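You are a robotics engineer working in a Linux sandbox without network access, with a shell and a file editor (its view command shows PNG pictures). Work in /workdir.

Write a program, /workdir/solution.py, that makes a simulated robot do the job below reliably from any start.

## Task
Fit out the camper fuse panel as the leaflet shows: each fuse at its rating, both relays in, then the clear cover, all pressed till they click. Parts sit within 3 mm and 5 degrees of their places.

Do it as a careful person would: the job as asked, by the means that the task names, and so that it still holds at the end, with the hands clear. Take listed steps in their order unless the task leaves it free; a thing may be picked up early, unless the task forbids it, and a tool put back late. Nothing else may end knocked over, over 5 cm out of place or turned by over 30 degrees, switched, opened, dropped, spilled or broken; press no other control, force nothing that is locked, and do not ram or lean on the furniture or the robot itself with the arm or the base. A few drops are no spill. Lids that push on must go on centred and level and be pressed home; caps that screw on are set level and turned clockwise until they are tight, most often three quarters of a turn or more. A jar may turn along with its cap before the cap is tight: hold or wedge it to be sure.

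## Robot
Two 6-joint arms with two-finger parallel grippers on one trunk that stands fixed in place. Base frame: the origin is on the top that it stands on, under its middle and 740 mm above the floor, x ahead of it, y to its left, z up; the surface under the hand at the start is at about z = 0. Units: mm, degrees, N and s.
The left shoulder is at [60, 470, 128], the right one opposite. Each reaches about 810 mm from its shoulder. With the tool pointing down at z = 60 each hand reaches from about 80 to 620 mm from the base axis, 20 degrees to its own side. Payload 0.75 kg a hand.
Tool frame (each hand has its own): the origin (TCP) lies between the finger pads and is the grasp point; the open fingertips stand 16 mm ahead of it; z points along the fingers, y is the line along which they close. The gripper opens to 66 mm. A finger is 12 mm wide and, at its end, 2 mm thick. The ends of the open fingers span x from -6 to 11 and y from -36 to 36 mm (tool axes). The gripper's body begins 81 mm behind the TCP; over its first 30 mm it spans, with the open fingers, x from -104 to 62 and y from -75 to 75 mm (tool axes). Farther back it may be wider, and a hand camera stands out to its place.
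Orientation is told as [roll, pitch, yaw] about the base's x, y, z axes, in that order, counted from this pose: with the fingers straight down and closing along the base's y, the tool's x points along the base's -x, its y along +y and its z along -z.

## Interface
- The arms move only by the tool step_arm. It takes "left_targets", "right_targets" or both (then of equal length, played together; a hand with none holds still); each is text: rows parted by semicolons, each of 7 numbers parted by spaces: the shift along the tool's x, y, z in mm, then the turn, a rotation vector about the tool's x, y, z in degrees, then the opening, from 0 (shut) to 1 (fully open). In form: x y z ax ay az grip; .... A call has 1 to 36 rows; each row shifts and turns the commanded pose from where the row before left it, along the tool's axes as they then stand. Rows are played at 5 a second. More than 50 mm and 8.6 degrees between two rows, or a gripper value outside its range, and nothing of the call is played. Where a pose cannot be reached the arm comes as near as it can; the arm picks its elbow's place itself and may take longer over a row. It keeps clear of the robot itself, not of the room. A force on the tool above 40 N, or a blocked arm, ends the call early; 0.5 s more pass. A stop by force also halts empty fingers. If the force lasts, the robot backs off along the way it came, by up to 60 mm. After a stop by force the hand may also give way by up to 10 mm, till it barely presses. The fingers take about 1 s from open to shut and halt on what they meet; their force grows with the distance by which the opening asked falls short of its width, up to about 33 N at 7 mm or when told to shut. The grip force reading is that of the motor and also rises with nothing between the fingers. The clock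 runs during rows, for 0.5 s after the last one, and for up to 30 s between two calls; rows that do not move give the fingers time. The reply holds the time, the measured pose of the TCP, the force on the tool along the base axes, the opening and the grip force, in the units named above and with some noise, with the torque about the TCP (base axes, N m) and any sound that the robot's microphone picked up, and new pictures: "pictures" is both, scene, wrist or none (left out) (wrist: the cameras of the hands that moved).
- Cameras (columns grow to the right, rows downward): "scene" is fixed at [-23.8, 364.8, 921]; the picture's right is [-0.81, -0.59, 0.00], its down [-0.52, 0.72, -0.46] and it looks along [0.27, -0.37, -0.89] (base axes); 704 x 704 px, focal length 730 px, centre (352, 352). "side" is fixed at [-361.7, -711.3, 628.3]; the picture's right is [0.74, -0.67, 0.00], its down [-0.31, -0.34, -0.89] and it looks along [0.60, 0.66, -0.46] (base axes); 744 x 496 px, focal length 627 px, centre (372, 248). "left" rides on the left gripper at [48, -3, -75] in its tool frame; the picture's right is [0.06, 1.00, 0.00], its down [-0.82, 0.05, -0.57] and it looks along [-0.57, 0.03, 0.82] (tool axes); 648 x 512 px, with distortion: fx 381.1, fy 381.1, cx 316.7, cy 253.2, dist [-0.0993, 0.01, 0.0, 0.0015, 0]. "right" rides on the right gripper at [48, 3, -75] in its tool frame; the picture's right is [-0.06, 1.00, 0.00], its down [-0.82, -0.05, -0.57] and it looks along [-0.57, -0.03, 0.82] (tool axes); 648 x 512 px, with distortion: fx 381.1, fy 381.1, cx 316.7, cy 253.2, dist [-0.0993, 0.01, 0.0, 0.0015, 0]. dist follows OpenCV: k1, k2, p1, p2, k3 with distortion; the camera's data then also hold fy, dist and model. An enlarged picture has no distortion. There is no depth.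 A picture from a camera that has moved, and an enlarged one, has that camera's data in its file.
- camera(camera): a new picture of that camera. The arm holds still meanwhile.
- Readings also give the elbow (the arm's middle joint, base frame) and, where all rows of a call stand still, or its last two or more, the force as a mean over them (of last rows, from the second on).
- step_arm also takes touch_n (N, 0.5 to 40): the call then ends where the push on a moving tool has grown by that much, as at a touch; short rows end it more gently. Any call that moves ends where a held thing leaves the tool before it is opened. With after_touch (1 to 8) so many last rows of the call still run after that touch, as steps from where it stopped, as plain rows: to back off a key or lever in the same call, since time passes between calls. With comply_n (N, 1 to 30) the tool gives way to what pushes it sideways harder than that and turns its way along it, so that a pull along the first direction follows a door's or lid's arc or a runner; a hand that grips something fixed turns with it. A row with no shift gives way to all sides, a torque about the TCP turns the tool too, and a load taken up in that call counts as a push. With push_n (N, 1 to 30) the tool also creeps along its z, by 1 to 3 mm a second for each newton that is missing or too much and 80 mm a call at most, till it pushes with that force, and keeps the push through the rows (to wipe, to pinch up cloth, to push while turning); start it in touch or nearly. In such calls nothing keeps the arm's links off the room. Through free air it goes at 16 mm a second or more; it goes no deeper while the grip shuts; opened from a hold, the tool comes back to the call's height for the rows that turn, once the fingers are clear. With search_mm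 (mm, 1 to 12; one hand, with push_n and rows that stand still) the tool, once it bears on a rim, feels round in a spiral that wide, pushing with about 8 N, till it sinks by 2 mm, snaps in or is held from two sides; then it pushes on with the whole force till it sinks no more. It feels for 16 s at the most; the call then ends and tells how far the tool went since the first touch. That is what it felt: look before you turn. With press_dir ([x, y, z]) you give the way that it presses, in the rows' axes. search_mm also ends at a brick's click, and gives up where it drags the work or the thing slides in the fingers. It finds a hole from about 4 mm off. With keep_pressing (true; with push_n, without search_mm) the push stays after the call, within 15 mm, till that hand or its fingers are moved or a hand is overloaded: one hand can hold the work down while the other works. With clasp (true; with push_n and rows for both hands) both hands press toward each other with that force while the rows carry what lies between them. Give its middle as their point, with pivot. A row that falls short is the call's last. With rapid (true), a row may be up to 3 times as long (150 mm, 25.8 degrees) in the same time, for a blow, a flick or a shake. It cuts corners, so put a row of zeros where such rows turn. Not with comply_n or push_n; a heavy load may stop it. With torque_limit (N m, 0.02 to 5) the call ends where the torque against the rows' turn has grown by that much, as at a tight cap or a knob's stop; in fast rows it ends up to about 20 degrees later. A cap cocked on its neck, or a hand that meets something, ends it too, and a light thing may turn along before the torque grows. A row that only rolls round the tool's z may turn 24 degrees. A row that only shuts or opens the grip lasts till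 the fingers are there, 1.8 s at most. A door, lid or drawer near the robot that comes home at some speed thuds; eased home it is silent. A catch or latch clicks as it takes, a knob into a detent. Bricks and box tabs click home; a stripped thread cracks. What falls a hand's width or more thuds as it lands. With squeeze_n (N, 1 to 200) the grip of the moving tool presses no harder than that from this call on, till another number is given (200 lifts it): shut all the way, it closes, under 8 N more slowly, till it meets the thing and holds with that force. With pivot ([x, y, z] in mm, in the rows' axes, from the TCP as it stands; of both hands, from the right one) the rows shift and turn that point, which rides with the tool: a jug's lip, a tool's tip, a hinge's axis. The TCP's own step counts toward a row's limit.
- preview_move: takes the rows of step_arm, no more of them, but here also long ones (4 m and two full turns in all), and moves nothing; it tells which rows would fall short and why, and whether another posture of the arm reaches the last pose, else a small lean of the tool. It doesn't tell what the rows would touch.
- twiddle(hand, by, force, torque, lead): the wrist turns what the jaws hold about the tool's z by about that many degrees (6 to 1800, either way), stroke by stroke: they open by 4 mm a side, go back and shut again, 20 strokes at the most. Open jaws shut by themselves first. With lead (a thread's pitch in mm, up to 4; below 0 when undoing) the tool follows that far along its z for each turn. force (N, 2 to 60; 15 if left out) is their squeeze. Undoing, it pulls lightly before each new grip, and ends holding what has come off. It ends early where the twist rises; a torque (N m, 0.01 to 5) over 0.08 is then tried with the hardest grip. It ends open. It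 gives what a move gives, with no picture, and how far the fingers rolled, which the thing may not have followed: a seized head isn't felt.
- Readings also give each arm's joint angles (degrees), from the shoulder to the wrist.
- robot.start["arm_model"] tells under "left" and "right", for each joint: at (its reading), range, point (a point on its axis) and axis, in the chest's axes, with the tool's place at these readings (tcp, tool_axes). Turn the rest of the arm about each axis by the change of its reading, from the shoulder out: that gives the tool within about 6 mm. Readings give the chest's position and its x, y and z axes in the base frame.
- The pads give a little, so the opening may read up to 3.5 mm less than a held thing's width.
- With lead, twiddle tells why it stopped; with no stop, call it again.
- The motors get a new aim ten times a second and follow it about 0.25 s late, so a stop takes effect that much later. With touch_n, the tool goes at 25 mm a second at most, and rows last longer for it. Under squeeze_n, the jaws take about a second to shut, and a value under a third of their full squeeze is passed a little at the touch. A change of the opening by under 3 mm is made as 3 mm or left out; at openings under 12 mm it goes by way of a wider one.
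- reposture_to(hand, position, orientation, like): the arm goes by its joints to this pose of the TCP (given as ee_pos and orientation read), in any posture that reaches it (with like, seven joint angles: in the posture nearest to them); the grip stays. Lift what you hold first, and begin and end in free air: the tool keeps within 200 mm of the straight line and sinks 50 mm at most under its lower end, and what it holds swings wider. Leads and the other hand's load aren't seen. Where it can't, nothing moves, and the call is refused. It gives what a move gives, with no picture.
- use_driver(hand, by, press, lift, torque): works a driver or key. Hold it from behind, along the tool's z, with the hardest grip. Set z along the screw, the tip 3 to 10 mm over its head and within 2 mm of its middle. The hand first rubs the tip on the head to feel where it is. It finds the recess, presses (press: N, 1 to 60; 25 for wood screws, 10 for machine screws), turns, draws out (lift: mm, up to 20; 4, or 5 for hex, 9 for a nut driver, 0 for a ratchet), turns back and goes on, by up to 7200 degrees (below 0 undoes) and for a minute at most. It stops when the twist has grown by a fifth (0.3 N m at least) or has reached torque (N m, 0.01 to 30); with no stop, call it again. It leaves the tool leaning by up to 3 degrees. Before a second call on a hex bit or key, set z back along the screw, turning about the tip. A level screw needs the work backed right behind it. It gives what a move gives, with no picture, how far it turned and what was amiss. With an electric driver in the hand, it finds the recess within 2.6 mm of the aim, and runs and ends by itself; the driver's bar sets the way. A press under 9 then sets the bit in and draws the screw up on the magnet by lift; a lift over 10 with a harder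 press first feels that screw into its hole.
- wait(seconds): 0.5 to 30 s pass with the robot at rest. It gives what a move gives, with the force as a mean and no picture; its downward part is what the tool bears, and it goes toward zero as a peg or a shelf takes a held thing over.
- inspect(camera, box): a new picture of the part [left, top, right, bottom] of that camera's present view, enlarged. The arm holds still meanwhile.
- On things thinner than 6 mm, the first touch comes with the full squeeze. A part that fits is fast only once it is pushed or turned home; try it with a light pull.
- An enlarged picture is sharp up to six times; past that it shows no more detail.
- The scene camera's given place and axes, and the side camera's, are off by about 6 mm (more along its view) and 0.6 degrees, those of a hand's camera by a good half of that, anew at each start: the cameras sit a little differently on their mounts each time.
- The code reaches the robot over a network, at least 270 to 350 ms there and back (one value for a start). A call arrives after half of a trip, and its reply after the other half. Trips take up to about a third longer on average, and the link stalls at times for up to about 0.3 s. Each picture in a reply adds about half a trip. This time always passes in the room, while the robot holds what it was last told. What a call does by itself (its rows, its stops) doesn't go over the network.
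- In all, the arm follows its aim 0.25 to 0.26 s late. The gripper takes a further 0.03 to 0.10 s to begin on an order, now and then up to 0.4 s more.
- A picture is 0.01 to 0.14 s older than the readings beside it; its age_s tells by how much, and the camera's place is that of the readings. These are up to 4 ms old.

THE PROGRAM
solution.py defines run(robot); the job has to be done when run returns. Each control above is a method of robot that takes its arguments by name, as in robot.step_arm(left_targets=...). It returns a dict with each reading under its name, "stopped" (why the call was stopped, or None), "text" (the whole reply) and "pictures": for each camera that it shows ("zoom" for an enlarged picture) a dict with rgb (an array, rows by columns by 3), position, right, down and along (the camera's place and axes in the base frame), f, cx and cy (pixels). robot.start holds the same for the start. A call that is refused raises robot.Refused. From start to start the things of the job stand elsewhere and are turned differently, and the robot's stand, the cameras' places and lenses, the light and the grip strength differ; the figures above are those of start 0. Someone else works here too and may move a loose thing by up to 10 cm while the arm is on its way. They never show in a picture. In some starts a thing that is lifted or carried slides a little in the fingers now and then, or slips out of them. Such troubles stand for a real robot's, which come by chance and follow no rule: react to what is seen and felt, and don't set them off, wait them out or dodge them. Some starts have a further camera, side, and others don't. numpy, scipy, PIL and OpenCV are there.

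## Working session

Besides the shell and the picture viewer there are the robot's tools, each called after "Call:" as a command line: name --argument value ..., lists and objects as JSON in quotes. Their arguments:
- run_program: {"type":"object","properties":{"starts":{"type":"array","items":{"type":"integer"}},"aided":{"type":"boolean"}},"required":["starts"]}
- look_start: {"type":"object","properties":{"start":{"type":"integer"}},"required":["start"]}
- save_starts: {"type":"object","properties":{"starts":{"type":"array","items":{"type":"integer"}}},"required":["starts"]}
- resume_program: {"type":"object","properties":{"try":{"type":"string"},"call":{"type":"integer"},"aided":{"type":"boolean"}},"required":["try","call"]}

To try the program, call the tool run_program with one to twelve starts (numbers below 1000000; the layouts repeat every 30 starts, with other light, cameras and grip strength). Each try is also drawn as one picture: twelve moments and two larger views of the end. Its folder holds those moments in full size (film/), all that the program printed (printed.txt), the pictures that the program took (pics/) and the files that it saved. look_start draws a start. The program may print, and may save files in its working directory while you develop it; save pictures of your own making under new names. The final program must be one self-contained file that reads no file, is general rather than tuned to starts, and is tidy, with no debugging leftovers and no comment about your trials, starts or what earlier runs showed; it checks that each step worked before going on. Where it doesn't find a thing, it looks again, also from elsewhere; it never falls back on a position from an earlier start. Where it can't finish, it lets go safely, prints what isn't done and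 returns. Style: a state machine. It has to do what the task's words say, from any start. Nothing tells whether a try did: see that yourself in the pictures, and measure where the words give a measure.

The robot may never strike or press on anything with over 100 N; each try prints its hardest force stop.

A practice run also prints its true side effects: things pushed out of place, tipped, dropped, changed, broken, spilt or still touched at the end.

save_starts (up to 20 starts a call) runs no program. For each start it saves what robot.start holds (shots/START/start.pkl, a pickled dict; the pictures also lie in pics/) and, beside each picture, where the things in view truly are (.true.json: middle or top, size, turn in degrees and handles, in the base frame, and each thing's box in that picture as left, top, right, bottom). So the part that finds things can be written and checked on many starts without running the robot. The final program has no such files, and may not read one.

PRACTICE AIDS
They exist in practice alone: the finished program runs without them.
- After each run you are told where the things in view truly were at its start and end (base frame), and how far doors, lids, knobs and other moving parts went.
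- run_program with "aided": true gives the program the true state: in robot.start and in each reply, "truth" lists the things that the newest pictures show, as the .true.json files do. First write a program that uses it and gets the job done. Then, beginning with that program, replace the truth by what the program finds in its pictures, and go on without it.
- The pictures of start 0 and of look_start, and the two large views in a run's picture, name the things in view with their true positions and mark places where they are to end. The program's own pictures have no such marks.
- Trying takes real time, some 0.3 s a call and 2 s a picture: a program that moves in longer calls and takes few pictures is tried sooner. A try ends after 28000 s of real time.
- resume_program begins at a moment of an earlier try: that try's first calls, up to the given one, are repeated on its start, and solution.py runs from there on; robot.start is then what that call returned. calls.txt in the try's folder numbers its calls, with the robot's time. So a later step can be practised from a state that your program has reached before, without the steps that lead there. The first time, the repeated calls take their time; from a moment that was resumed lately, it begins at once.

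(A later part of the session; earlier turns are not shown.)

Call:
run_program --starts '[5,8,10,11,2,13,14,16]' --aided true

```text
start 5: the program ran to its end; ended at 984 s after 475 calls; force stops 0; side effects: none; picture: runs/036_start5/film.png
truly, at the start (base frame, mm): blue blade fuse middle [193.0, 173.0, 24.0], turned -81.0 degrees; yellow blade fuse middle [200.0, 134.0, 24.0], turned -81.0 degrees; orange blade fuse middle [212.0, 55.0, 24.0], turned -81.0 degrees; green blade fuse middle [219.0, 15.0, 24.0], turned -81.0 degrees; red blade fuse middle [225.0, -24.0, 24.0], turned -81.0 degrees; cube relay middle [239.0, -90.0, 14.0], turned 72.0 degrees; cube relay middle [132.0, -235.0, 14.0], turned 66.0 degrees; clear fuse cover middle [463.0, -442.0, 20.0], turned 96.0 degrees; relay holder middle [225.0, -225.0, 10.0], turned -90.0 degrees; purple blade fuse middle [206.0, 94.0, 24.0], turned -81.0 degrees; fuse holder middle [209.0, 74.0, 10.0], turned -81.0 degrees; leaflet middle [567.0, -15.0, 133.0], turned -76.0 degrees
truly, at the end (base frame, mm): blue blade fuse middle [350.0, -140.0, 34.0], turned 90.0 degrees; yellow blade fuse middle [350.0, -109.0, 34.0], turned 90.0 degrees; orange blade fuse middle [350.0, -171.0, 34.0], turned 90.0 degrees; green blade fuse middle [350.0, -47.0, 34.0], turned 90.0 degrees; red blade fuse middle [350.0, -78.0, 34.0], turned 90.0 degrees; cube relay middle [350.0, -210.0, 38.0], turned -90.0 degrees; cube relay middle [350.0, -250.0, 37.0], turned -90.0 degrees; clear fuse cover middle [350.0, -150.0, 42.0], turned 90.0 degrees; relay holder middle [225.0, -225.0, 10.0], turned -90.0 degrees; safety goggles middle [620.0, -650.0, 37.0], turned -76.0 degrees

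start 8: the program ran to its end; ended at 908 s after 439 calls; force stops 0; side effects: none; picture: runs/036_start8/film.png
truly, at the start (base frame, mm): blue blade fuse middle [250.0, 119.0, 24.0], turned -92.0 degrees; yellow blade fuse middle [249.0, 79.0, 24.0], turned -92.0 degrees; orange blade fuse middle [247.0, -1.0, 24.0], turned -92.0 degrees; green blade fuse middle [246.0, -41.0, 24.0], turned -92.0 degrees; red blade fuse middle [245.0, -81.0, 24.0], turned -92.0 degrees; cube relay middle [167.0, -129.0, 14.0], turned -156.0 degrees; cube relay middle [208.0, -188.0, 14.0], turned -106.0 degrees; clear fuse cover middle [366.0, -480.0, 20.0], turned 59.0 degrees; purple blade fuse middle [248.0, 39.0, 24.0], turned -92.0 degrees; fuse holder middle [248.0, 19.0, 10.0], turned -92.0 degrees; relay holder middle [275.0, -225.0, 10.0], turned -90.0 degrees; leaflet middle [584.0, 13.0, 133.0], turned -81.0 degrees
truly, at the end (base frame, mm): blue blade fuse middle [400.0, -140.0, 34.0], turned 90.0 degrees; yellow blade fuse middle [400.0, -109.0, 35.0], turned 90.0 degrees; orange blade fuse middle [400.0, -171.0, 34.0], turned 90.0 degrees; green blade fuse middle [400.0, -47.0, 34.0], turned 90.0 degrees; red blade fuse middle [400.0, -78.0, 34.0], turned 90.0 degrees; cube relay middle [400.0, -250.0, 37.0], turned -90.0 degrees; cube relay middle [400.0, -210.0, 37.0], turned -91.0 degrees; clear fuse cover middle [400.0, -150.0, 42.0], turned -90.0 degrees; relay holder middle [275.0, -225.0, 10.0], turned -90.0 degrees

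start 10: the program ran to its end; ended at 946 s after 454 calls; force stops 0; side effects: none; picture: runs/036_start10/film.png
truly, at the start (base frame, mm): blue blade fuse middle [275.0, 264.0, 24.0], turned -104.0 degrees; yellow blade fuse middle [265.0, 225.0, 24.0], turned -104.0 degrees; orange blade fuse middle [246.0, 148.0, 24.0], turned -104.0 degrees; green blade fuse middle [236.0, 109.0, 24.0], turned -104.0 degrees; red blade fuse middle [226.0, 70.0, 24.0], turned -104.0 degrees; cube relay middle [149.0, -54.0, 14.0], turned -39.0 degrees; cube relay middle [245.0, -200.0, 14.0], turned 53.0 degrees; clear fuse cover middle [306.0, -320.0, 20.0], turned 0.0 degrees; relay holder middle [225.0, -75.0, 10.0], turned -90.0 degrees; purple blade fuse middle [256.0, 187.0, 24.0], turned -104.0 degrees; fuse holder middle [251.0, 167.0, 10.0], turned -104.0 degrees; leaflet middle [614.0, 108.0, 133.0], turned -88.0 degrees
truly, at the end (base frame, mm): blue blade fuse middle [350.0, 10.0, 35.0], turned 90.0 degrees; yellow blade fuse middle [350.0, 41.0, 34.0], turned -90.0 degrees; orange blade fuse middle [350.0, -21.0, 34.0], turned 90.0 degrees; green blade fuse middle [350.0, 103.0, 34.0], turned -90.0 degrees; red blade fuse middle [350.0, 72.0, 34.0], turned -90.0 degrees; cube relay middle [350.0, -60.0, 37.0], turned -90.0 degrees; cube relay middle [350.0, -100.0, 37.0], turned -91.0 degrees; clear fuse cover middle [350.0, 0.0, 42.0], turned -90.0 degrees; safety goggles middle [620.0, -500.0, 37.0], turned -76.0 degrees; purple blade fuse middle [256.0, 187.0, 24.0], turned -104.0 degrees; fuse holder middle [251.0, 168.0, 10.0], turned -104.0 degrees; padlock middle [640.0, 520.0, 8.0], turned -50.0 degrees

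start 11: the program ran to its end; ended at 924 s after 455 calls; force stops 0; side effects: none; picture: runs/036_start11/film.png
truly, at the start (base frame, mm): blue blade fuse middle [174.0, 143.0, 24.0], turned -101.0 degrees; yellow blade fuse middle [166.0, 103.0, 24.0], turned -101.0 degrees; orange blade fuse middle [151.0, 25.0, 24.0], turned -101.0 degrees; green blade fuse middle [144.0, -15.0, 24.0], turned -101.0 degrees; red blade fuse middle [137.0, -54.0, 24.0], turned -101.0 degrees; cube relay middle [283.0, 8.0, 14.0], turned -38.0 degrees; cube relay middle [361.0, -222.0, 14.0], turned -22.0 degrees; clear fuse cover middle [372.0, -347.0, 20.0], turned 150.0 degrees; relay holder middle [275.0, -125.0, 10.0], turned -90.0 degrees; leaflet middle [572.0, 117.0, 133.0], turned -88.0 degrees; purple blade fuse middle [159.0, 64.0, 24.0], turned -101.0 degrees; fuse holder middle [155.0, 44.0, 10.0], turned -101.0 degrees
truly, at the end (base frame, mm): blue blade fuse middle [400.0, -40.0, 35.0], turned 90.0 degrees; yellow blade fuse middle [400.0, -9.0, 35.0], turned 90.0 degrees; orange blade fuse middle [400.0, -71.0, 35.0], turned -90.0 degrees; green blade fuse middle [400.0, 53.0, 34.0], turned -90.0 degrees; red blade fuse middle [400.0, 22.0, 35.0], turned -90.0 degrees; cube relay middle [400.0, -150.0, 37.0], turned -90.0 degrees; cube relay middle [400.0, -110.0, 37.0], turned -90.0 degrees; clear fuse cover middle [400.0, -50.0, 42.0], turned 90.0 degrees; safety goggles middle [670.0, -550.0, 37.0], turned -76.0 degrees; relay holder middle [275.0, -125.0, 10.0], turned -90.0 degrees

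start 2: the program ran to its end; ended at 1095 s after 537 calls; force stops 0; side effects: none; picture: runs/036_start2/film.png
truly, at the start (base frame, mm): blue blade fuse middle [242.0, 257.0, 24.0], turned -109.0 degrees; yellow blade fuse middle [229.0, 219.0, 24.0], turned -109.0 degrees; orange blade fuse middle [203.0, 143.0, 24.0], turned -109.0 degrees; green blade fuse middle [189.0, 106.0, 24.0], turned -109.0 degrees; red blade fuse middle [176.0, 68.0, 24.0], turned -109.0 degrees; cube relay middle [98.0, -79.0, 14.0], turned 173.0 degrees; cube relay middle [178.0, -279.0, 14.0], turned 57.0 degrees; clear fuse cover middle [364.0, -304.0, 20.0], turned 11.0 degrees; relay holder middle [225.0, -125.0, 10.0], turned -90.0 degrees; purple blade fuse middle [216.0, 181.0, 24.0], turned -109.0 degrees; fuse holder middle [209.0, 162.0, 10.0], turned -109.0 degrees; leaflet middle [589.0, -21.0, 133.0], turned -87.0 degrees; padlock middle [640.0, 470.0, 8.0], turned -50.0 degrees
truly, at the end (base frame, mm): blue blade fuse middle [350.0, -40.0, 34.0], turned -90.0 degrees; yellow blade fuse middle [350.0, -9.0, 34.0], turned 90.0 degrees; orange blade fuse middle [350.0, -71.0, 35.0], turned -90.0 degrees; green blade fuse middle [350.0, 53.0, 34.0], turned -90.0 degrees; red blade fuse middle [350.0, 22.0, 34.0], turned -90.0 degrees; cube relay middle [350.0, -110.0, 38.0], turned -90.0 degrees; cube relay middle [350.0, -150.0, 37.0], turned -90.0 degrees; clear fuse cover middle [350.0, -50.0, 42.0], turned -90.0 degrees; safety goggles middle [620.0, -550.0, 37.0], turned -76.0 degrees; purple blade fuse middle [214.0, 180.0, 24.0], turned -110.0 degrees; fuse holder middle [207.0, 161.0, 10.0], turned -110.0 degrees; padlock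 middle [640.0, 470.0, 8.0], turned -50.0 degrees

start 13: the program ran to its end; ended at 692 s after 330 calls; force stops 0; side effects: none; picture: runs/036_start13/film.png
truly, at the start (base frame, mm): blue blade fuse middle [317.0, 240.0, 24.0], turned -98.0 degrees; yellow blade fuse middle [312.0, 200.0, 24.0], turned -98.0 degrees; orange blade fuse middle [301.0, 121.0, 24.0], turned -98.0 degrees; green blade fuse middle [296.0, 81.0, 24.0], turned -98.0 degrees; red blade fuse middle [291.0, 41.0, 24.0], turned -98.0 degrees; cube relay middle [141.0, -96.0, 14.0], turned -89.0 degrees; cube relay middle [256.0, -237.0, 14.0], turned -28.0 degrees; clear fuse cover middle [492.0, -367.0, 20.0], turned -19.0 degrees; purple blade fuse middle [307.0, 160.0, 24.0], turned -98.0 degrees; fuse holder middle [304.0, 140.0, 10.0], turned -98.0 degrees; relay holder middle [275.0, -125.0, 10.0], turned -90.0 degrees; leaflet middle [602.0, 63.0, 133.0], turned -99.0 degrees
truly, at the end (base frame, mm): blue blade fuse middle [400.0, -40.0, 34.0], turned -90.0 degrees; yellow blade fuse middle [400.0, -9.0, 34.0], turned -90.0 degrees; orange blade fuse middle [451.0, -114.0, 4.0], turned -118.0 degrees; green blade fuse middle [400.0, 53.0, 34.0], turned -90.0 degrees; red blade fuse middle [400.0, 22.0, 34.0], turned -90.0 degrees; cube relay middle [141.0, -96.0, 14.0], turned -89.0 degrees; cube relay middle [256.0, -237.0, 14.0], turned -28.0 degrees; clear fuse cover middle [492.0, -367.0, 20.0], turned -19.0 degrees; purple blade fuse middle [305.0, 162.0, 24.0], turned -99.0 degrees; safety goggles middle [670.0, -550.0, 37.0], turned -76.0 degrees; fuse holder middle [302.0, 142.0, 10.0], turned -99.0 degrees; relay holder middle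 [275.0, -125.0, 10.0], turned -90.0 degrees
Not done: 40 A fuse
Not done: first relay
Not done: second relay
Not done: cover

start 14: the program ran to its end; ended at 881 s after 433 calls; force stops 0; side effects: none; picture: runs/036_start14/film.png
truly, at the start (base frame, mm): blue blade fuse middle [192.0, 209.0, 24.0], turned -82.0 degrees; yellow blade fuse middle [197.0, 169.0, 24.0], turned -82.0 degrees; orange blade fuse middle [208.0, 90.0, 24.0], turned -82.0 degrees; green blade fuse middle [213.0, 51.0, 24.0], turned -82.0 degrees; red blade fuse middle [219.0, 11.0, 24.0], turned -82.0 degrees; cube relay middle [325.0, -35.0, 14.0], turned 28.0 degrees; cube relay middle [356.0, -230.0, 14.0], turned -153.0 degrees; clear fuse cover middle [365.0, -294.0, 20.0], turned 1.0 degrees; purple blade fuse middle [203.0, 130.0, 24.0], turned -82.0 degrees; relay holder middle [275.0, -125.0, 10.0], turned -90.0 degrees; fuse holder middle [205.0, 110.0, 10.0], turned -82.0 degrees; leaflet middle [610.0, 16.0, 133.0], turned -97.0 degrees
truly, at the end (base frame, mm): blue blade fuse middle [400.0, -40.0, 35.0], turned 90.0 degrees; yellow blade fuse middle [400.0, -9.0, 34.0], turned 90.0 degrees; orange blade fuse middle [400.0, -71.0, 35.0], turned -90.0 degrees; green blade fuse middle [400.0, 53.0, 34.0], turned 90.0 degrees; red blade fuse middle [400.0, 22.0, 35.0], turned 90.0 degrees; cube relay middle [400.0, -110.0, 38.0], turned -90.0 degrees; cube relay middle [400.0, -150.0, 37.0], turned -90.0 degrees; clear fuse cover middle [400.0, -50.0, 42.0], turned -90.0 degrees; safety goggles middle [670.0, -550.0, 37.0], turned -76.0 degrees; purple blade fuse middle [201.0, 130.0, 24.0], turned -82.0 degrees; relay holder middle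 [275.0, -125.0, 10.0], turned -90.0 degrees

start 16: the program ran to its end; ended at 1297 s after 581 calls; force stops 0; side effects: none; picture: runs/036_start16/film.png
truly, at the start (base frame, mm): blue blade fuse middle [322.0, 199.0, 24.0], turned -123.0 degrees; yellow blade fuse middle [300.0, 165.0, 24.0], turned -123.0 degrees; orange blade fuse middle [256.0, 98.0, 24.0], turned -123.0 degrees; green blade fuse middle [234.0, 65.0, 24.0], turned -123.0 degrees; red blade fuse middle [212.0, 32.0, 24.0], turned -123.0 degrees; cube relay middle [172.0, -53.0, 14.0], turned 163.0 degrees; cube relay middle [171.0, -113.0, 14.0], turned 63.0 degrees; clear fuse cover middle [344.0, -401.0, 20.0], turned -28.0 degrees; relay holder middle [275.0, -125.0, 10.0], turned -90.0 degrees; purple blade fuse middle [278.0, 132.0, 24.0], turned -123.0 degrees; fuse holder middle [267.0, 115.0, 10.0], turned -123.0 degrees; leaflet middle [616.0, -99.0, 133.0], turned -88.0 degrees
truly, at the end (base frame, mm): blue blade fuse middle [400.0, -40.0, 35.0], turned 90.0 degrees; yellow blade fuse middle [400.0, -9.0, 34.0], turned 90.0 degrees; orange blade fuse middle [400.0, -71.0, 35.0], turned -90.0 degrees; green blade fuse middle [400.0, 53.0, 34.0], turned -90.0 degrees; red blade fuse middle [400.0, 22.0, 34.0], turned -90.0 degrees; cube relay middle [400.0, -150.0, 37.0], turned -90.0 degrees; cube relay middle [400.0, -110.0, 37.0], turned -90.0 degrees; clear fuse cover middle [400.0, -50.0, 42.0], turned -90.0 degrees; purple blade fuse middle [278.0, 131.0, 24.0], turned -123.0 degrees; safety goggles middle [670.0, -550.0, 37.0], turned -76.0 degrees; fuse holder middle [267.0, 114.0, 10.0], turned -123.0 degrees; relay holder middle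 [275.0, -125.0, 10.0], turned -90.0 degrees
```

```bash
cd /workdir; python sm.py 036
```

```text
== 036_start10
30 A fuse t=0: STA0 SUR3 CAL22 LOC39 q.73 l0>0/0.0 PIC41 INS52 seek(-0.7,-0.2,z3.5) PRE66 snap h0.2/F23
50 A fuse t=189: LOC82 q.88 l0>0/0.0 PIC84 INS97 seek(-0.2,-0.6,z3.0) PRE110 snap h0.2/F25
20 A fuse t=269: LOC127 q.92 l0>0/0.0 PIC129 INS142 t/o seek(-0.7,-0.4,z4.5) PRE156 snap h0.0/F23
60 A fuse t=354: LOC169 q.77 l0>0/0.0 PIC171 INS186 seek(-0.0,0.2,z6.5) PRE200 snap h0.3/F26
40 A fuse t=450: LOC220 q.92 l-10>-10/0.1 PIC222 INS237 seek(0.2,0.2,z5.4) PRE250 snap h-0.4/F26
first relay t=540: LOC266 q.86 l0>0/4.5S PIC268 SET283 LOC294 q.65 r45>-45/3.0 PIC297 slip(9d,4mm) slip(5d,2mm) INS314 seek(-0.2,1.3,z5.6) PRE328 snap h-0.0/F26
second relay t=727: LOC346 q.69 r0>0/4.0S PIC348 SET362 LOC373 q.78 r45>-45/2.5 PIC375 slip(12d,6mm) slip(15d,7mm) INS386 seek(-0.2,-0.5,z6.2) PRE399 snap h-0.2/F25
cover t=862: LOC414 q.64 r0>0/0.0 PIC416 q.83 INS429 snap seek(0.2,0.8,z0.4) PRE442 h0.2/F22
 t=938: FIN453
== 036_start11
30 A fuse t=0: STA0 SUR3 CAL22 LOC39 q.75 l0>0/0.0 PIC41 slip(2d,5mm) INS54 seek(-0.1,0.6,z5.3) PRE68 snap h-0.6/F26
50 A fuse t=180: LOC84 q.91 l10>10/0.1 PIC86 INS99 seek(0.0,0.2,z4.8) PRE112 snap h-0.9/F27
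20 A fuse t=256: LOC129 q.89 l-10>-10/0.2 PIC131 INS143 slip(6d,2mm) seek(1.0,0.8,z5.7) PRE158 snap h0.2/F27
60 A fuse t=345: LOC177 q.68 l-20>-20/0.5 PIC179 INS191 seek(1.6,-1.9,z5.7) PRE202 snap h-0.1/F26
40 A fuse t=430: LOC220 q.92 r0>0/0.4 PIC222 slip(2d,3mm) INS236 seek(0.5,0.8,z3.1) PRE249 snap h0.5/F25
first relay t=524: LOC265 q.80 r45>-45/2.5 PIC267 INS282 slip(1d,6mm) seek(-0.9,0.2,z6.1) PRE297 snap h0.2/F26
second relay t=626: LOC315 q.80 l0>0/4.2S PIC317 LOC327 q.86 l0>0/4.6S PIC329 SET344 LOC355 q.73 r-35>55/3.1 PIC357 INS373 seek(2.1,1.8,z7.3) PRE387 snap h1.0/F28
cover t=832: LOC406 q.86 r0>0/0.0 PIC408 q.98 INS422 snap seek(-0.3,0.5,z-1.3) PRE440 h0.1/F22
 t=916: FIN454
== 036_start13
30 A fuse t=0: STA0 SUR3 CAL22 LOC39 q.89 l0>0/0.0 PIC41 INS54 t/o slip(5d,1mm) seek(0.9,-0.8,z3.7) PRE74 snap h-0.4/F26
50 A fuse t=205: LOC97 q.91 l10>10/0.1 PIC99 INS112 seek(0.9,-0.4,z5.5) PRE124 snap h-1.0/F27
20 A fuse t=276: LOC144 q.91 l-10>-10/0.2 PIC146 INS160 t/o slip(4d,1mm) seek(0.3,-0.3,z5.5) PRE176 snap h-0.5/F26
60 A fuse t=369: LOC189 q.77 l-20>-20/0.5 PIC191 INS202 seek(-0.0,-0.5,z4.5) PRE214 snap h-0.2/F26
40 A fuse t=452: LOC234 q.92 l-28>-28/1.0 PIC236 INS249 slip(38d,8mm) seek(-1.1,17.1,z10.4) PUT261 INS261 t/o seek(-4.5,7.3,z18.3) PUT277 INS277 seek(-0.3,1.0,z16.5) PUT285 INS285 t/o seek(-6.2,3.2,z20.3) PUT296 INS296 t/o seek(0.5,7.1,z17.3) PUT307 INS307 t/o seek(0.3,3.4,z15.0) PUT319 INS319 t/o seek(-9.1,-3.4,z23.2) PUT329 FIN329 <<Not done: 40 A fuse>> <<Not done: first relay>> <<Not done: second relay>> <<Not done: cover>>
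== 036_start14
30 A fuse t=0: STA0 SUR3 CAL22 LOC39 q.74 l0>0/0.0 PIC41 INS54 seek(0.4,-1.7,z6.2) PRE68 snap h0.2/F25
50 A fuse t=183: LOC84 q.82 l-10>-10/0.1 PIC86 INS100 seek(0.5,-1.4,z6.7) PRE110 snap h0.6/F26
20 A fuse t=262: LOC126 q.86 l-10>-10/0.1 PIC128 INS140 seek(0.6,-1.7,z6.4) PRE153 snap h0.4/F23
60 A fuse t=344: LOC169 q.71 l-20>-20/0.5 PIC171 slip(7d,2mm) slip(5d,2mm) INS185 seek(1.0,-0.3,z5.1) PRE196 snap h1.0/F26
40 A fuse t=436: LOC212 q.74 r-10>-10/0.5 PIC214 INS229 seek(0.7,0.8,z6.4) PRE242 snap h0.4/F25
first relay t=521: LOC258 q.85 r-35>55/2.8 PIC260 INS275 seek(1.8,1.4,z7.0) PRE288 snap h0.5/F25
second relay t=620: LOC305 q.71 r0>0/4.2S PIC307 SET321 LOC333 q.81 r-35>55/2.7 PIC335 INS350 t/o slip(4d,2mm) seek(1.9,1.4,z7.2) PRE366 snap h0.4/F27
cover t=790: LOC390 q.74 r0>0/0.0 PIC392 q.88 INS406 snap slip(0d,4mm) seek(0.8,2.4,z1.6) PRE418 h0.1/F22
 t=873: FIN432
== 036_start16
30 A fuse t=0: STA0 SUR3 CAL22 LOC39 q.43 SUR41 LOC60 q.76 l0>0/0.4 PIC62 INS76 seek(1.2,1.1,z6.6) PRE90 snap h-0.6/F25
50 A fuse t=236: LOC104 q.73 l10>10/0.1 PIC106 INS119 seek(1.3,0.6,z5.9) PRE131 snap h-1.2/F25
20 A fuse t=314: LOC147 q.79 l-10>-10/0.2 PIC149 INS161 seek(1.2,-0.8,z5.7) PRE173 snap h-0.7/F25
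60 A fuse t=400: LOC188 q.84 l-20>-20/0.5 PIC190 INS203 t/o slip(1d,3mm) seek(1.1,-1.9,z4.5) PRE220 snap h0.1/F27
40 A fuse t=514: LOC241 q.85 r-10>-10/0.8 PIC243 INS261 seek(0.2,1.2,z5.7) PRE274 snap h0.6/F25
first relay t=630: LOC290 q.52 SUR292 LOC311 q.74 l0>0/4.4S PIC313 SET326 LOC336 q.85 r45>-45/2.9 PIC338 !again LOC341 q.00 SUR343 LOC362 q.78 r55>-35/3.4 PIC364 slip(5d,2mm) INS380 t/o seek(0.1,1.3,z5.2) PRE395 snap h0.4/F26
second relay t=925: LOC414 q.99 l0>0/4.0S PIC416 SET431 LOC443 q.82 r45>-45/2.9 PIC445 slip(5d,5mm) slip(2d,3mm) INS458 t/o slip(24d,8mm) seek(-6.4,-8.4,z14.4) PUT473 SET477 LOC489 q.83 r45>-45/2.5 PIC491 INS503 seek(0.1,0.1,z6.4) PRE515 snap h0.2/F26
cover t=1182: LOC533 q.86 r0>0/0.0 PIC535 q.96 INS549 t/o seek(0.1,0.8,z5.2) snap seek(0.7,1.0,z-0.0) PRE569 h0.5/F22
 t=1289: FIN580
== 036_start2
30 A fuse t=0: STA0 SUR3 CAL22 LOC39 q.74 l0>0/0.0 PIC41 INS52 seek(0.7,1.7,z6.9) PRE65 snap h0.3/F26
50 A fuse t=175: LOC82 q.87 l0>0/0.0 PIC84 INS94 slip(6d,1mm) seek(0.3,1.7,z7.8) PRE107 snap h0.3/F25
20 A fuse t=237: LOC121 q.87 l-10>-10/0.1 PIC123 INS135 seek(1.3,-0.6,z5.0) PRE148 snap h-0.2/F28
60 A fuse t=322: LOC164 q.80 l-10>-10/0.2 PIC166 INS177 t/o seek(1.3,-0.7,z3.2) PRE193 <<EXC Halted ['press:2061', 'go:1781', 'travel:1662'] [344.91 -32.55  75.01] 0.0>> REC194 SUR195 LOC214 q.79 PRE216 snap h-0.0/F25
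40 A fuse t=467: LOC238 q.90 r20>20/0.8 PIC240 slip(4d,3mm) INS253 slip(9d,2mm) seek(0.9,-0.1,z4.3) PRE265 snap h0.7/F26
first relay t=551: LOC283 q.77 r45>-45/2.8 PIC285 !again LOC287 q.00 SUR289 LOC309 q.89 l45>-45/4.4S PIC311 SET326 LOC339 q.86 r0>0/0.4 PIC341 INS356 t/o seek(0.3,0.4,z3.9) PRE371 snap h1.2/F23
second relay t=775: LOC387 q.75 r0>0/4.2S PIC389 SET403 LOC415 q.81 r-35>55/2.7 PIC417 slip(15d,3mm) PUT432 SET435 LOC446 q.73 r55>-35/2.7 PIC448 slip(5d,2mm) slip(6d,2mm) INS463 t/o seek(0.9,1.6,z4.3) PRE479 snap h0.2/F25
cover t=1009: LOC495 q.93 r0>0/0.0 PIC497 q.99 INS511 snap seek(0.8,2.8,z-1.5) PRE522 h0.1/F22
 t=1086: FIN535
== 036_start5
30 A fuse t=0: STA0 SUR3 CAL22 LOC39 q.82 r0>0/0.4 PIC41 slip(2d,3mm) slip(1d,4mm) INS56 seek(0.8,-0.7,z6.8) PRE70 snap h0.4/F25
50 A fuse t=202: LOC86 q.91 r0>0/0.0 PIC88 INS103 seek(0.7,-0.1,z5.3) PRE115 snap h0.3/F26
20 A fuse t=300: LOC132 q.92 r-20>-20/0.5 PIC134 INS148 seek(-0.6,-0.3,z5.1) PRE162 snap h0.5/F25
60 A fuse t=388: LOC180 q.71 r-28>-28/1.0 PIC182 slip(5d,0mm) slip(12d,4mm) INS197 t/o slip(17d,4mm) seek(2.1,-6.2,z12.1) seek(-0.0,-0.1,z1.4) PRE218 snap h0.5/F22
40 A fuse t=511: LOC231 q.60 r0>0/0.0 PIC233 LOC243 q.90 r0>0/0.0 PIC245 INS260 seek(0.6,-0.9,z7.1) PRE272 snap h0.5/F25
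first relay t=625: LOC289 q.67 r0>0/4.0S PIC291 SET304 LOC315 q.79 r45>-45/2.5 PIC317 INS331 seek(0.6,-0.3,z7.0) PRE344 snap h0.9/F26
second relay t=768: LOC361 q.86 r0>0/4.0S PIC363 slip(1d,3mm) SET375 LOC386 q.77 r45>-45/2.5 PIC388 INS402 seek(0.3,-0.3,z6.2) PRE416 snap h0.7/F28
cover t=906: LOC436 q.91 r0>0/0.0 PIC438 q.98 INS451 snap seek(0.4,-0.4,z-1.0) PRE463 h0.3/F22
 t=976: FIN474
== 036_start8
30 A fuse t=0: STA0 SUR3 CAL22 LOC35 q.61 r0>0/0.4 PIC37 INS49 seek(-0.7,0.8,z6.1) PRE62 snap h-0.5/F23
50 A fuse t=175: LOC75 q.90 r0>0/0.0 PIC77 INS92 seek(-0.8,0.9,z7.6) PRE104 snap h-0.4/F25
20 A fuse t=258: LOC119 q.89 r10>10/0.1 PIC121 INS136 seek(-0.7,0.5,z6.9) PRE149 snap h0.6/F26
60 A fuse t=344: LOC165 q.89 r20>20/0.5 PIC167 INS182 seek(-0.9,0.7,z7.4) PRE195 snap h-0.3/F26
40 A fuse t=440: LOC212 q.89 r0>0/0.0 PIC214 INS229 seek(-0.8,0.1,z5.5) PRE242 snap h-0.6/F25
first relay t=531: LOC257 q.76 r0>0/4.0S PIC259 SET270 LOC281 q.82 r45>-45/2.5 PIC283 INS295 seek(-0.8,0.6,z6.4) PRE307 snap h-0.3/F26
second relay t=668: LOC324 q.71 r45>-45/4.0S PIC326 SET341 LOC352 q.74 r0>0/0.0 PIC354 INS368 seek(-0.6,1.6,z5.5) PRE382 snap h-0.0/F26
cover t=818: LOC398 q.90 r0>0/0.0 PIC400 q.98 INS412 snap seek(-0.8,2.4,z1.5) PRE424 h-0.2/F22
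 t=900: FIN438
```

View /workdir/runs/036_start13/film.png

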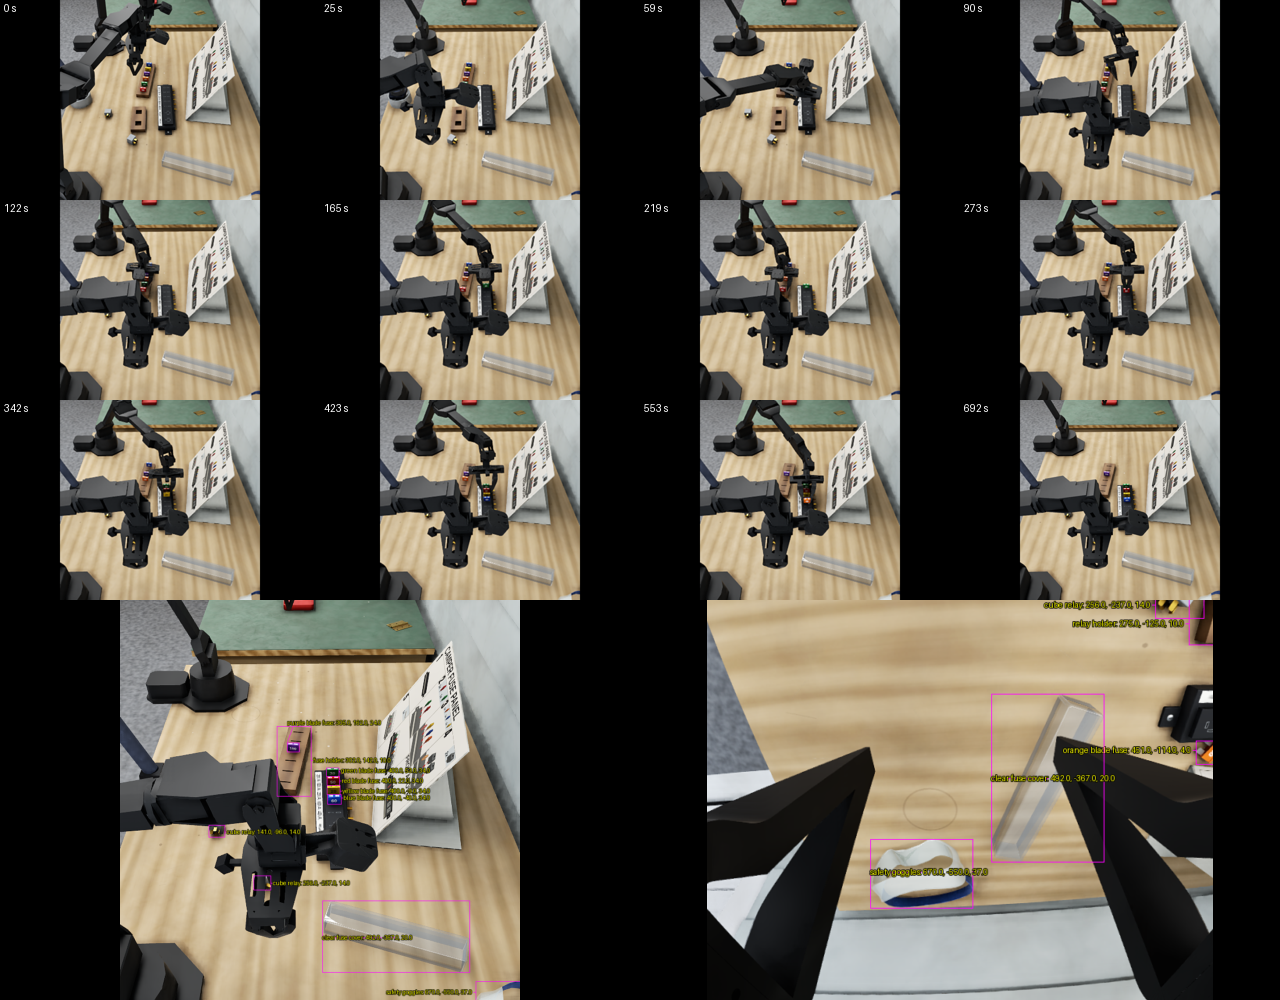

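```bash
cd /workdir; sed -n '/^\[234\]/,/^\[296\]/p' runs/036_start13/log.txt | cut -c1-220; grep -n "calibrate" -A3 runs/036_start13/log.txt | head -20
```

```text
[234] t=452 next_part 60 A fuse left
[234] t=452 locate 40 A fuse left
     find_part v236 q=0.92 [292.13 121.89  30.7 ] up [-0. -0.  1.] moved [-7.87  1.89  0.7 ]
[236] t=456 plan 40 A fuse left
     plan left -28 > -28 open 43 cost 1.0 final cpu 0.1
[236] t=456 pick 40 A fuse left
     find_again v239 q=0.97 fill=0.63 [-0.   -0.    0.13 -0.56  0.29  1.91]
     settle [ 0.42  0.09 -0.49] F [ 3.1 -6.5 -3.7]
     grip 27.9 24.0
     find_held v244 q=0.95 w=27.9 [ 1.66  0.12  0.06  0.28  0.64 -1.99]
[245] t=477 carry 40 A fuse left
     find_held v246 q=0.97 w=27.9 [ 2.03 -0.36  0.    0.12  0.66 -0.11]
     find_held v249 q=0.47 w=27.9 [ 3.16  0.42  0.27 -0.25  0.96 -0.29]
[249] t=492 insert 40 A fuse left
     panel here v250 (4, array([-0.17, -0.49, -0.03,  0.28, -0.  ,  0.05]))
     touch 8 [-0.23 -0.28  1.34] F [ 3.3 -3.2  3.9] rot [ 0.07 -0.23  0.12]
   !! 259 step ['the left tool went : [-0.6, 1.9, -7.0]', 'stopped in row 3 (left hand): it sank and bears again, or is held from two sides; ']
     find_held v260 q=0.82 w=27.9 [-37.52  -0.71   1.     0.16  -8.35   4.97]
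     SEEK [-35.76  -0.55   1.12   1.03  -9.62  10.41] tip [-1.14 17.05  0.04]
[261] t=520 put_aside 40 A fuse left
[261] t=520 insert 40 A fuse left
     panel here v262 (4, array([-0.17, -0.43, -0.03,  0.3 , -0.17,  0.13]))
     touch 10 [4.03 2.01 1.92] F [ 0.1 14.5 15.3] rot [ 1.37 -1.05  2.65]
   !! 273 step ['the left tool went : [-9.2, 5.5, 3.5]']
   !! 274 step ['stopped in row 2 (left hand): the force on the tool changed by as much as was asked; the commanded p']
     find_held v275 q=0.72 w=27.9 [ 0.12 -0.49 -0.31  0.16 -0.02  0.02]
     SEEK [ 0.05  2.68  3.75  5.09 -7.25 18.3 ] tip [-4.5   7.29  5.55]
[277] t=553 put_aside 40 A fuse left
[277] t=553 insert 40 A fuse left
     panel here v278 (6, array([-0.29, -0.22,  0.04,  0.3 , -0.45, -0.24]))
     touch 4 [3.31 0.91 8.83] F [ 6.8 -1.3  0.9] rot [ 0.46 -0.48  1.05]
   !! 283 step ['the left tool went : [-4.6, -2.7, -6.2]', 'stopped in row 3 (left hand): it sank and bears again, or is held from two sides; ']
     find_held v284 q=0.70 w=27.9 [-0.48  0.31  0.21 -0.08 -0.15  0.15]
     SEEK [-4.56  1.42  4.44  0.6   0.01 16.52] tip [-0.34  1.03  3.85]
[285] t=570 put_aside 40 A fuse left
[285] t=570 insert 40 A fuse left
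     panel here v286 (6, array([-0.09, -0.39, -0.01,  0.58, -0.3 ,  0.96]))
     touch 5 [4.42 1.17 8.78] F [ 3.   5.5 11.5] rot [ 0.24 -0.49  1.25]
   !! 292 step ['the left tool went : [-12.1, 2.4, -1.3]']
   !! 293 step ['stopped in row 3 (left hand): the force on the tool changed by as much as was asked; the commanded p']
     find_held v294 q=0.72 w=27.9 [ 0.13 -0.11 -0.03  0.03  0.03  0.02]
     SEEK [ 1.06  0.69 -2.47  6.35 -3.38 20.28] tip [-6.24  3.18  7.54]
[296] t=600 put_aside 40 A fuse left
3:[22] t=38 calibrate 30 A fuse right
4-     panel [  0.     0.    -0.23 392.19 -50.23   0.  ]
5-      left 5 [ 0.51  0.22  0.05 -0.7   1.48 -1.18] [ 0.12  0.09 -0.08  2.52 -4.14 -4.25] True resid [0.07 0.32 0.04 0.16 0.16 0.09]
6-      right 8 [-0.27 -0.27  0.06  0.69  2.75 -3.64] [ 0.1   0.17  0.19  3.51 -2.84 -5.15] True resid [0.12 0.54 0.09 0.32 0.09 0.24]
```

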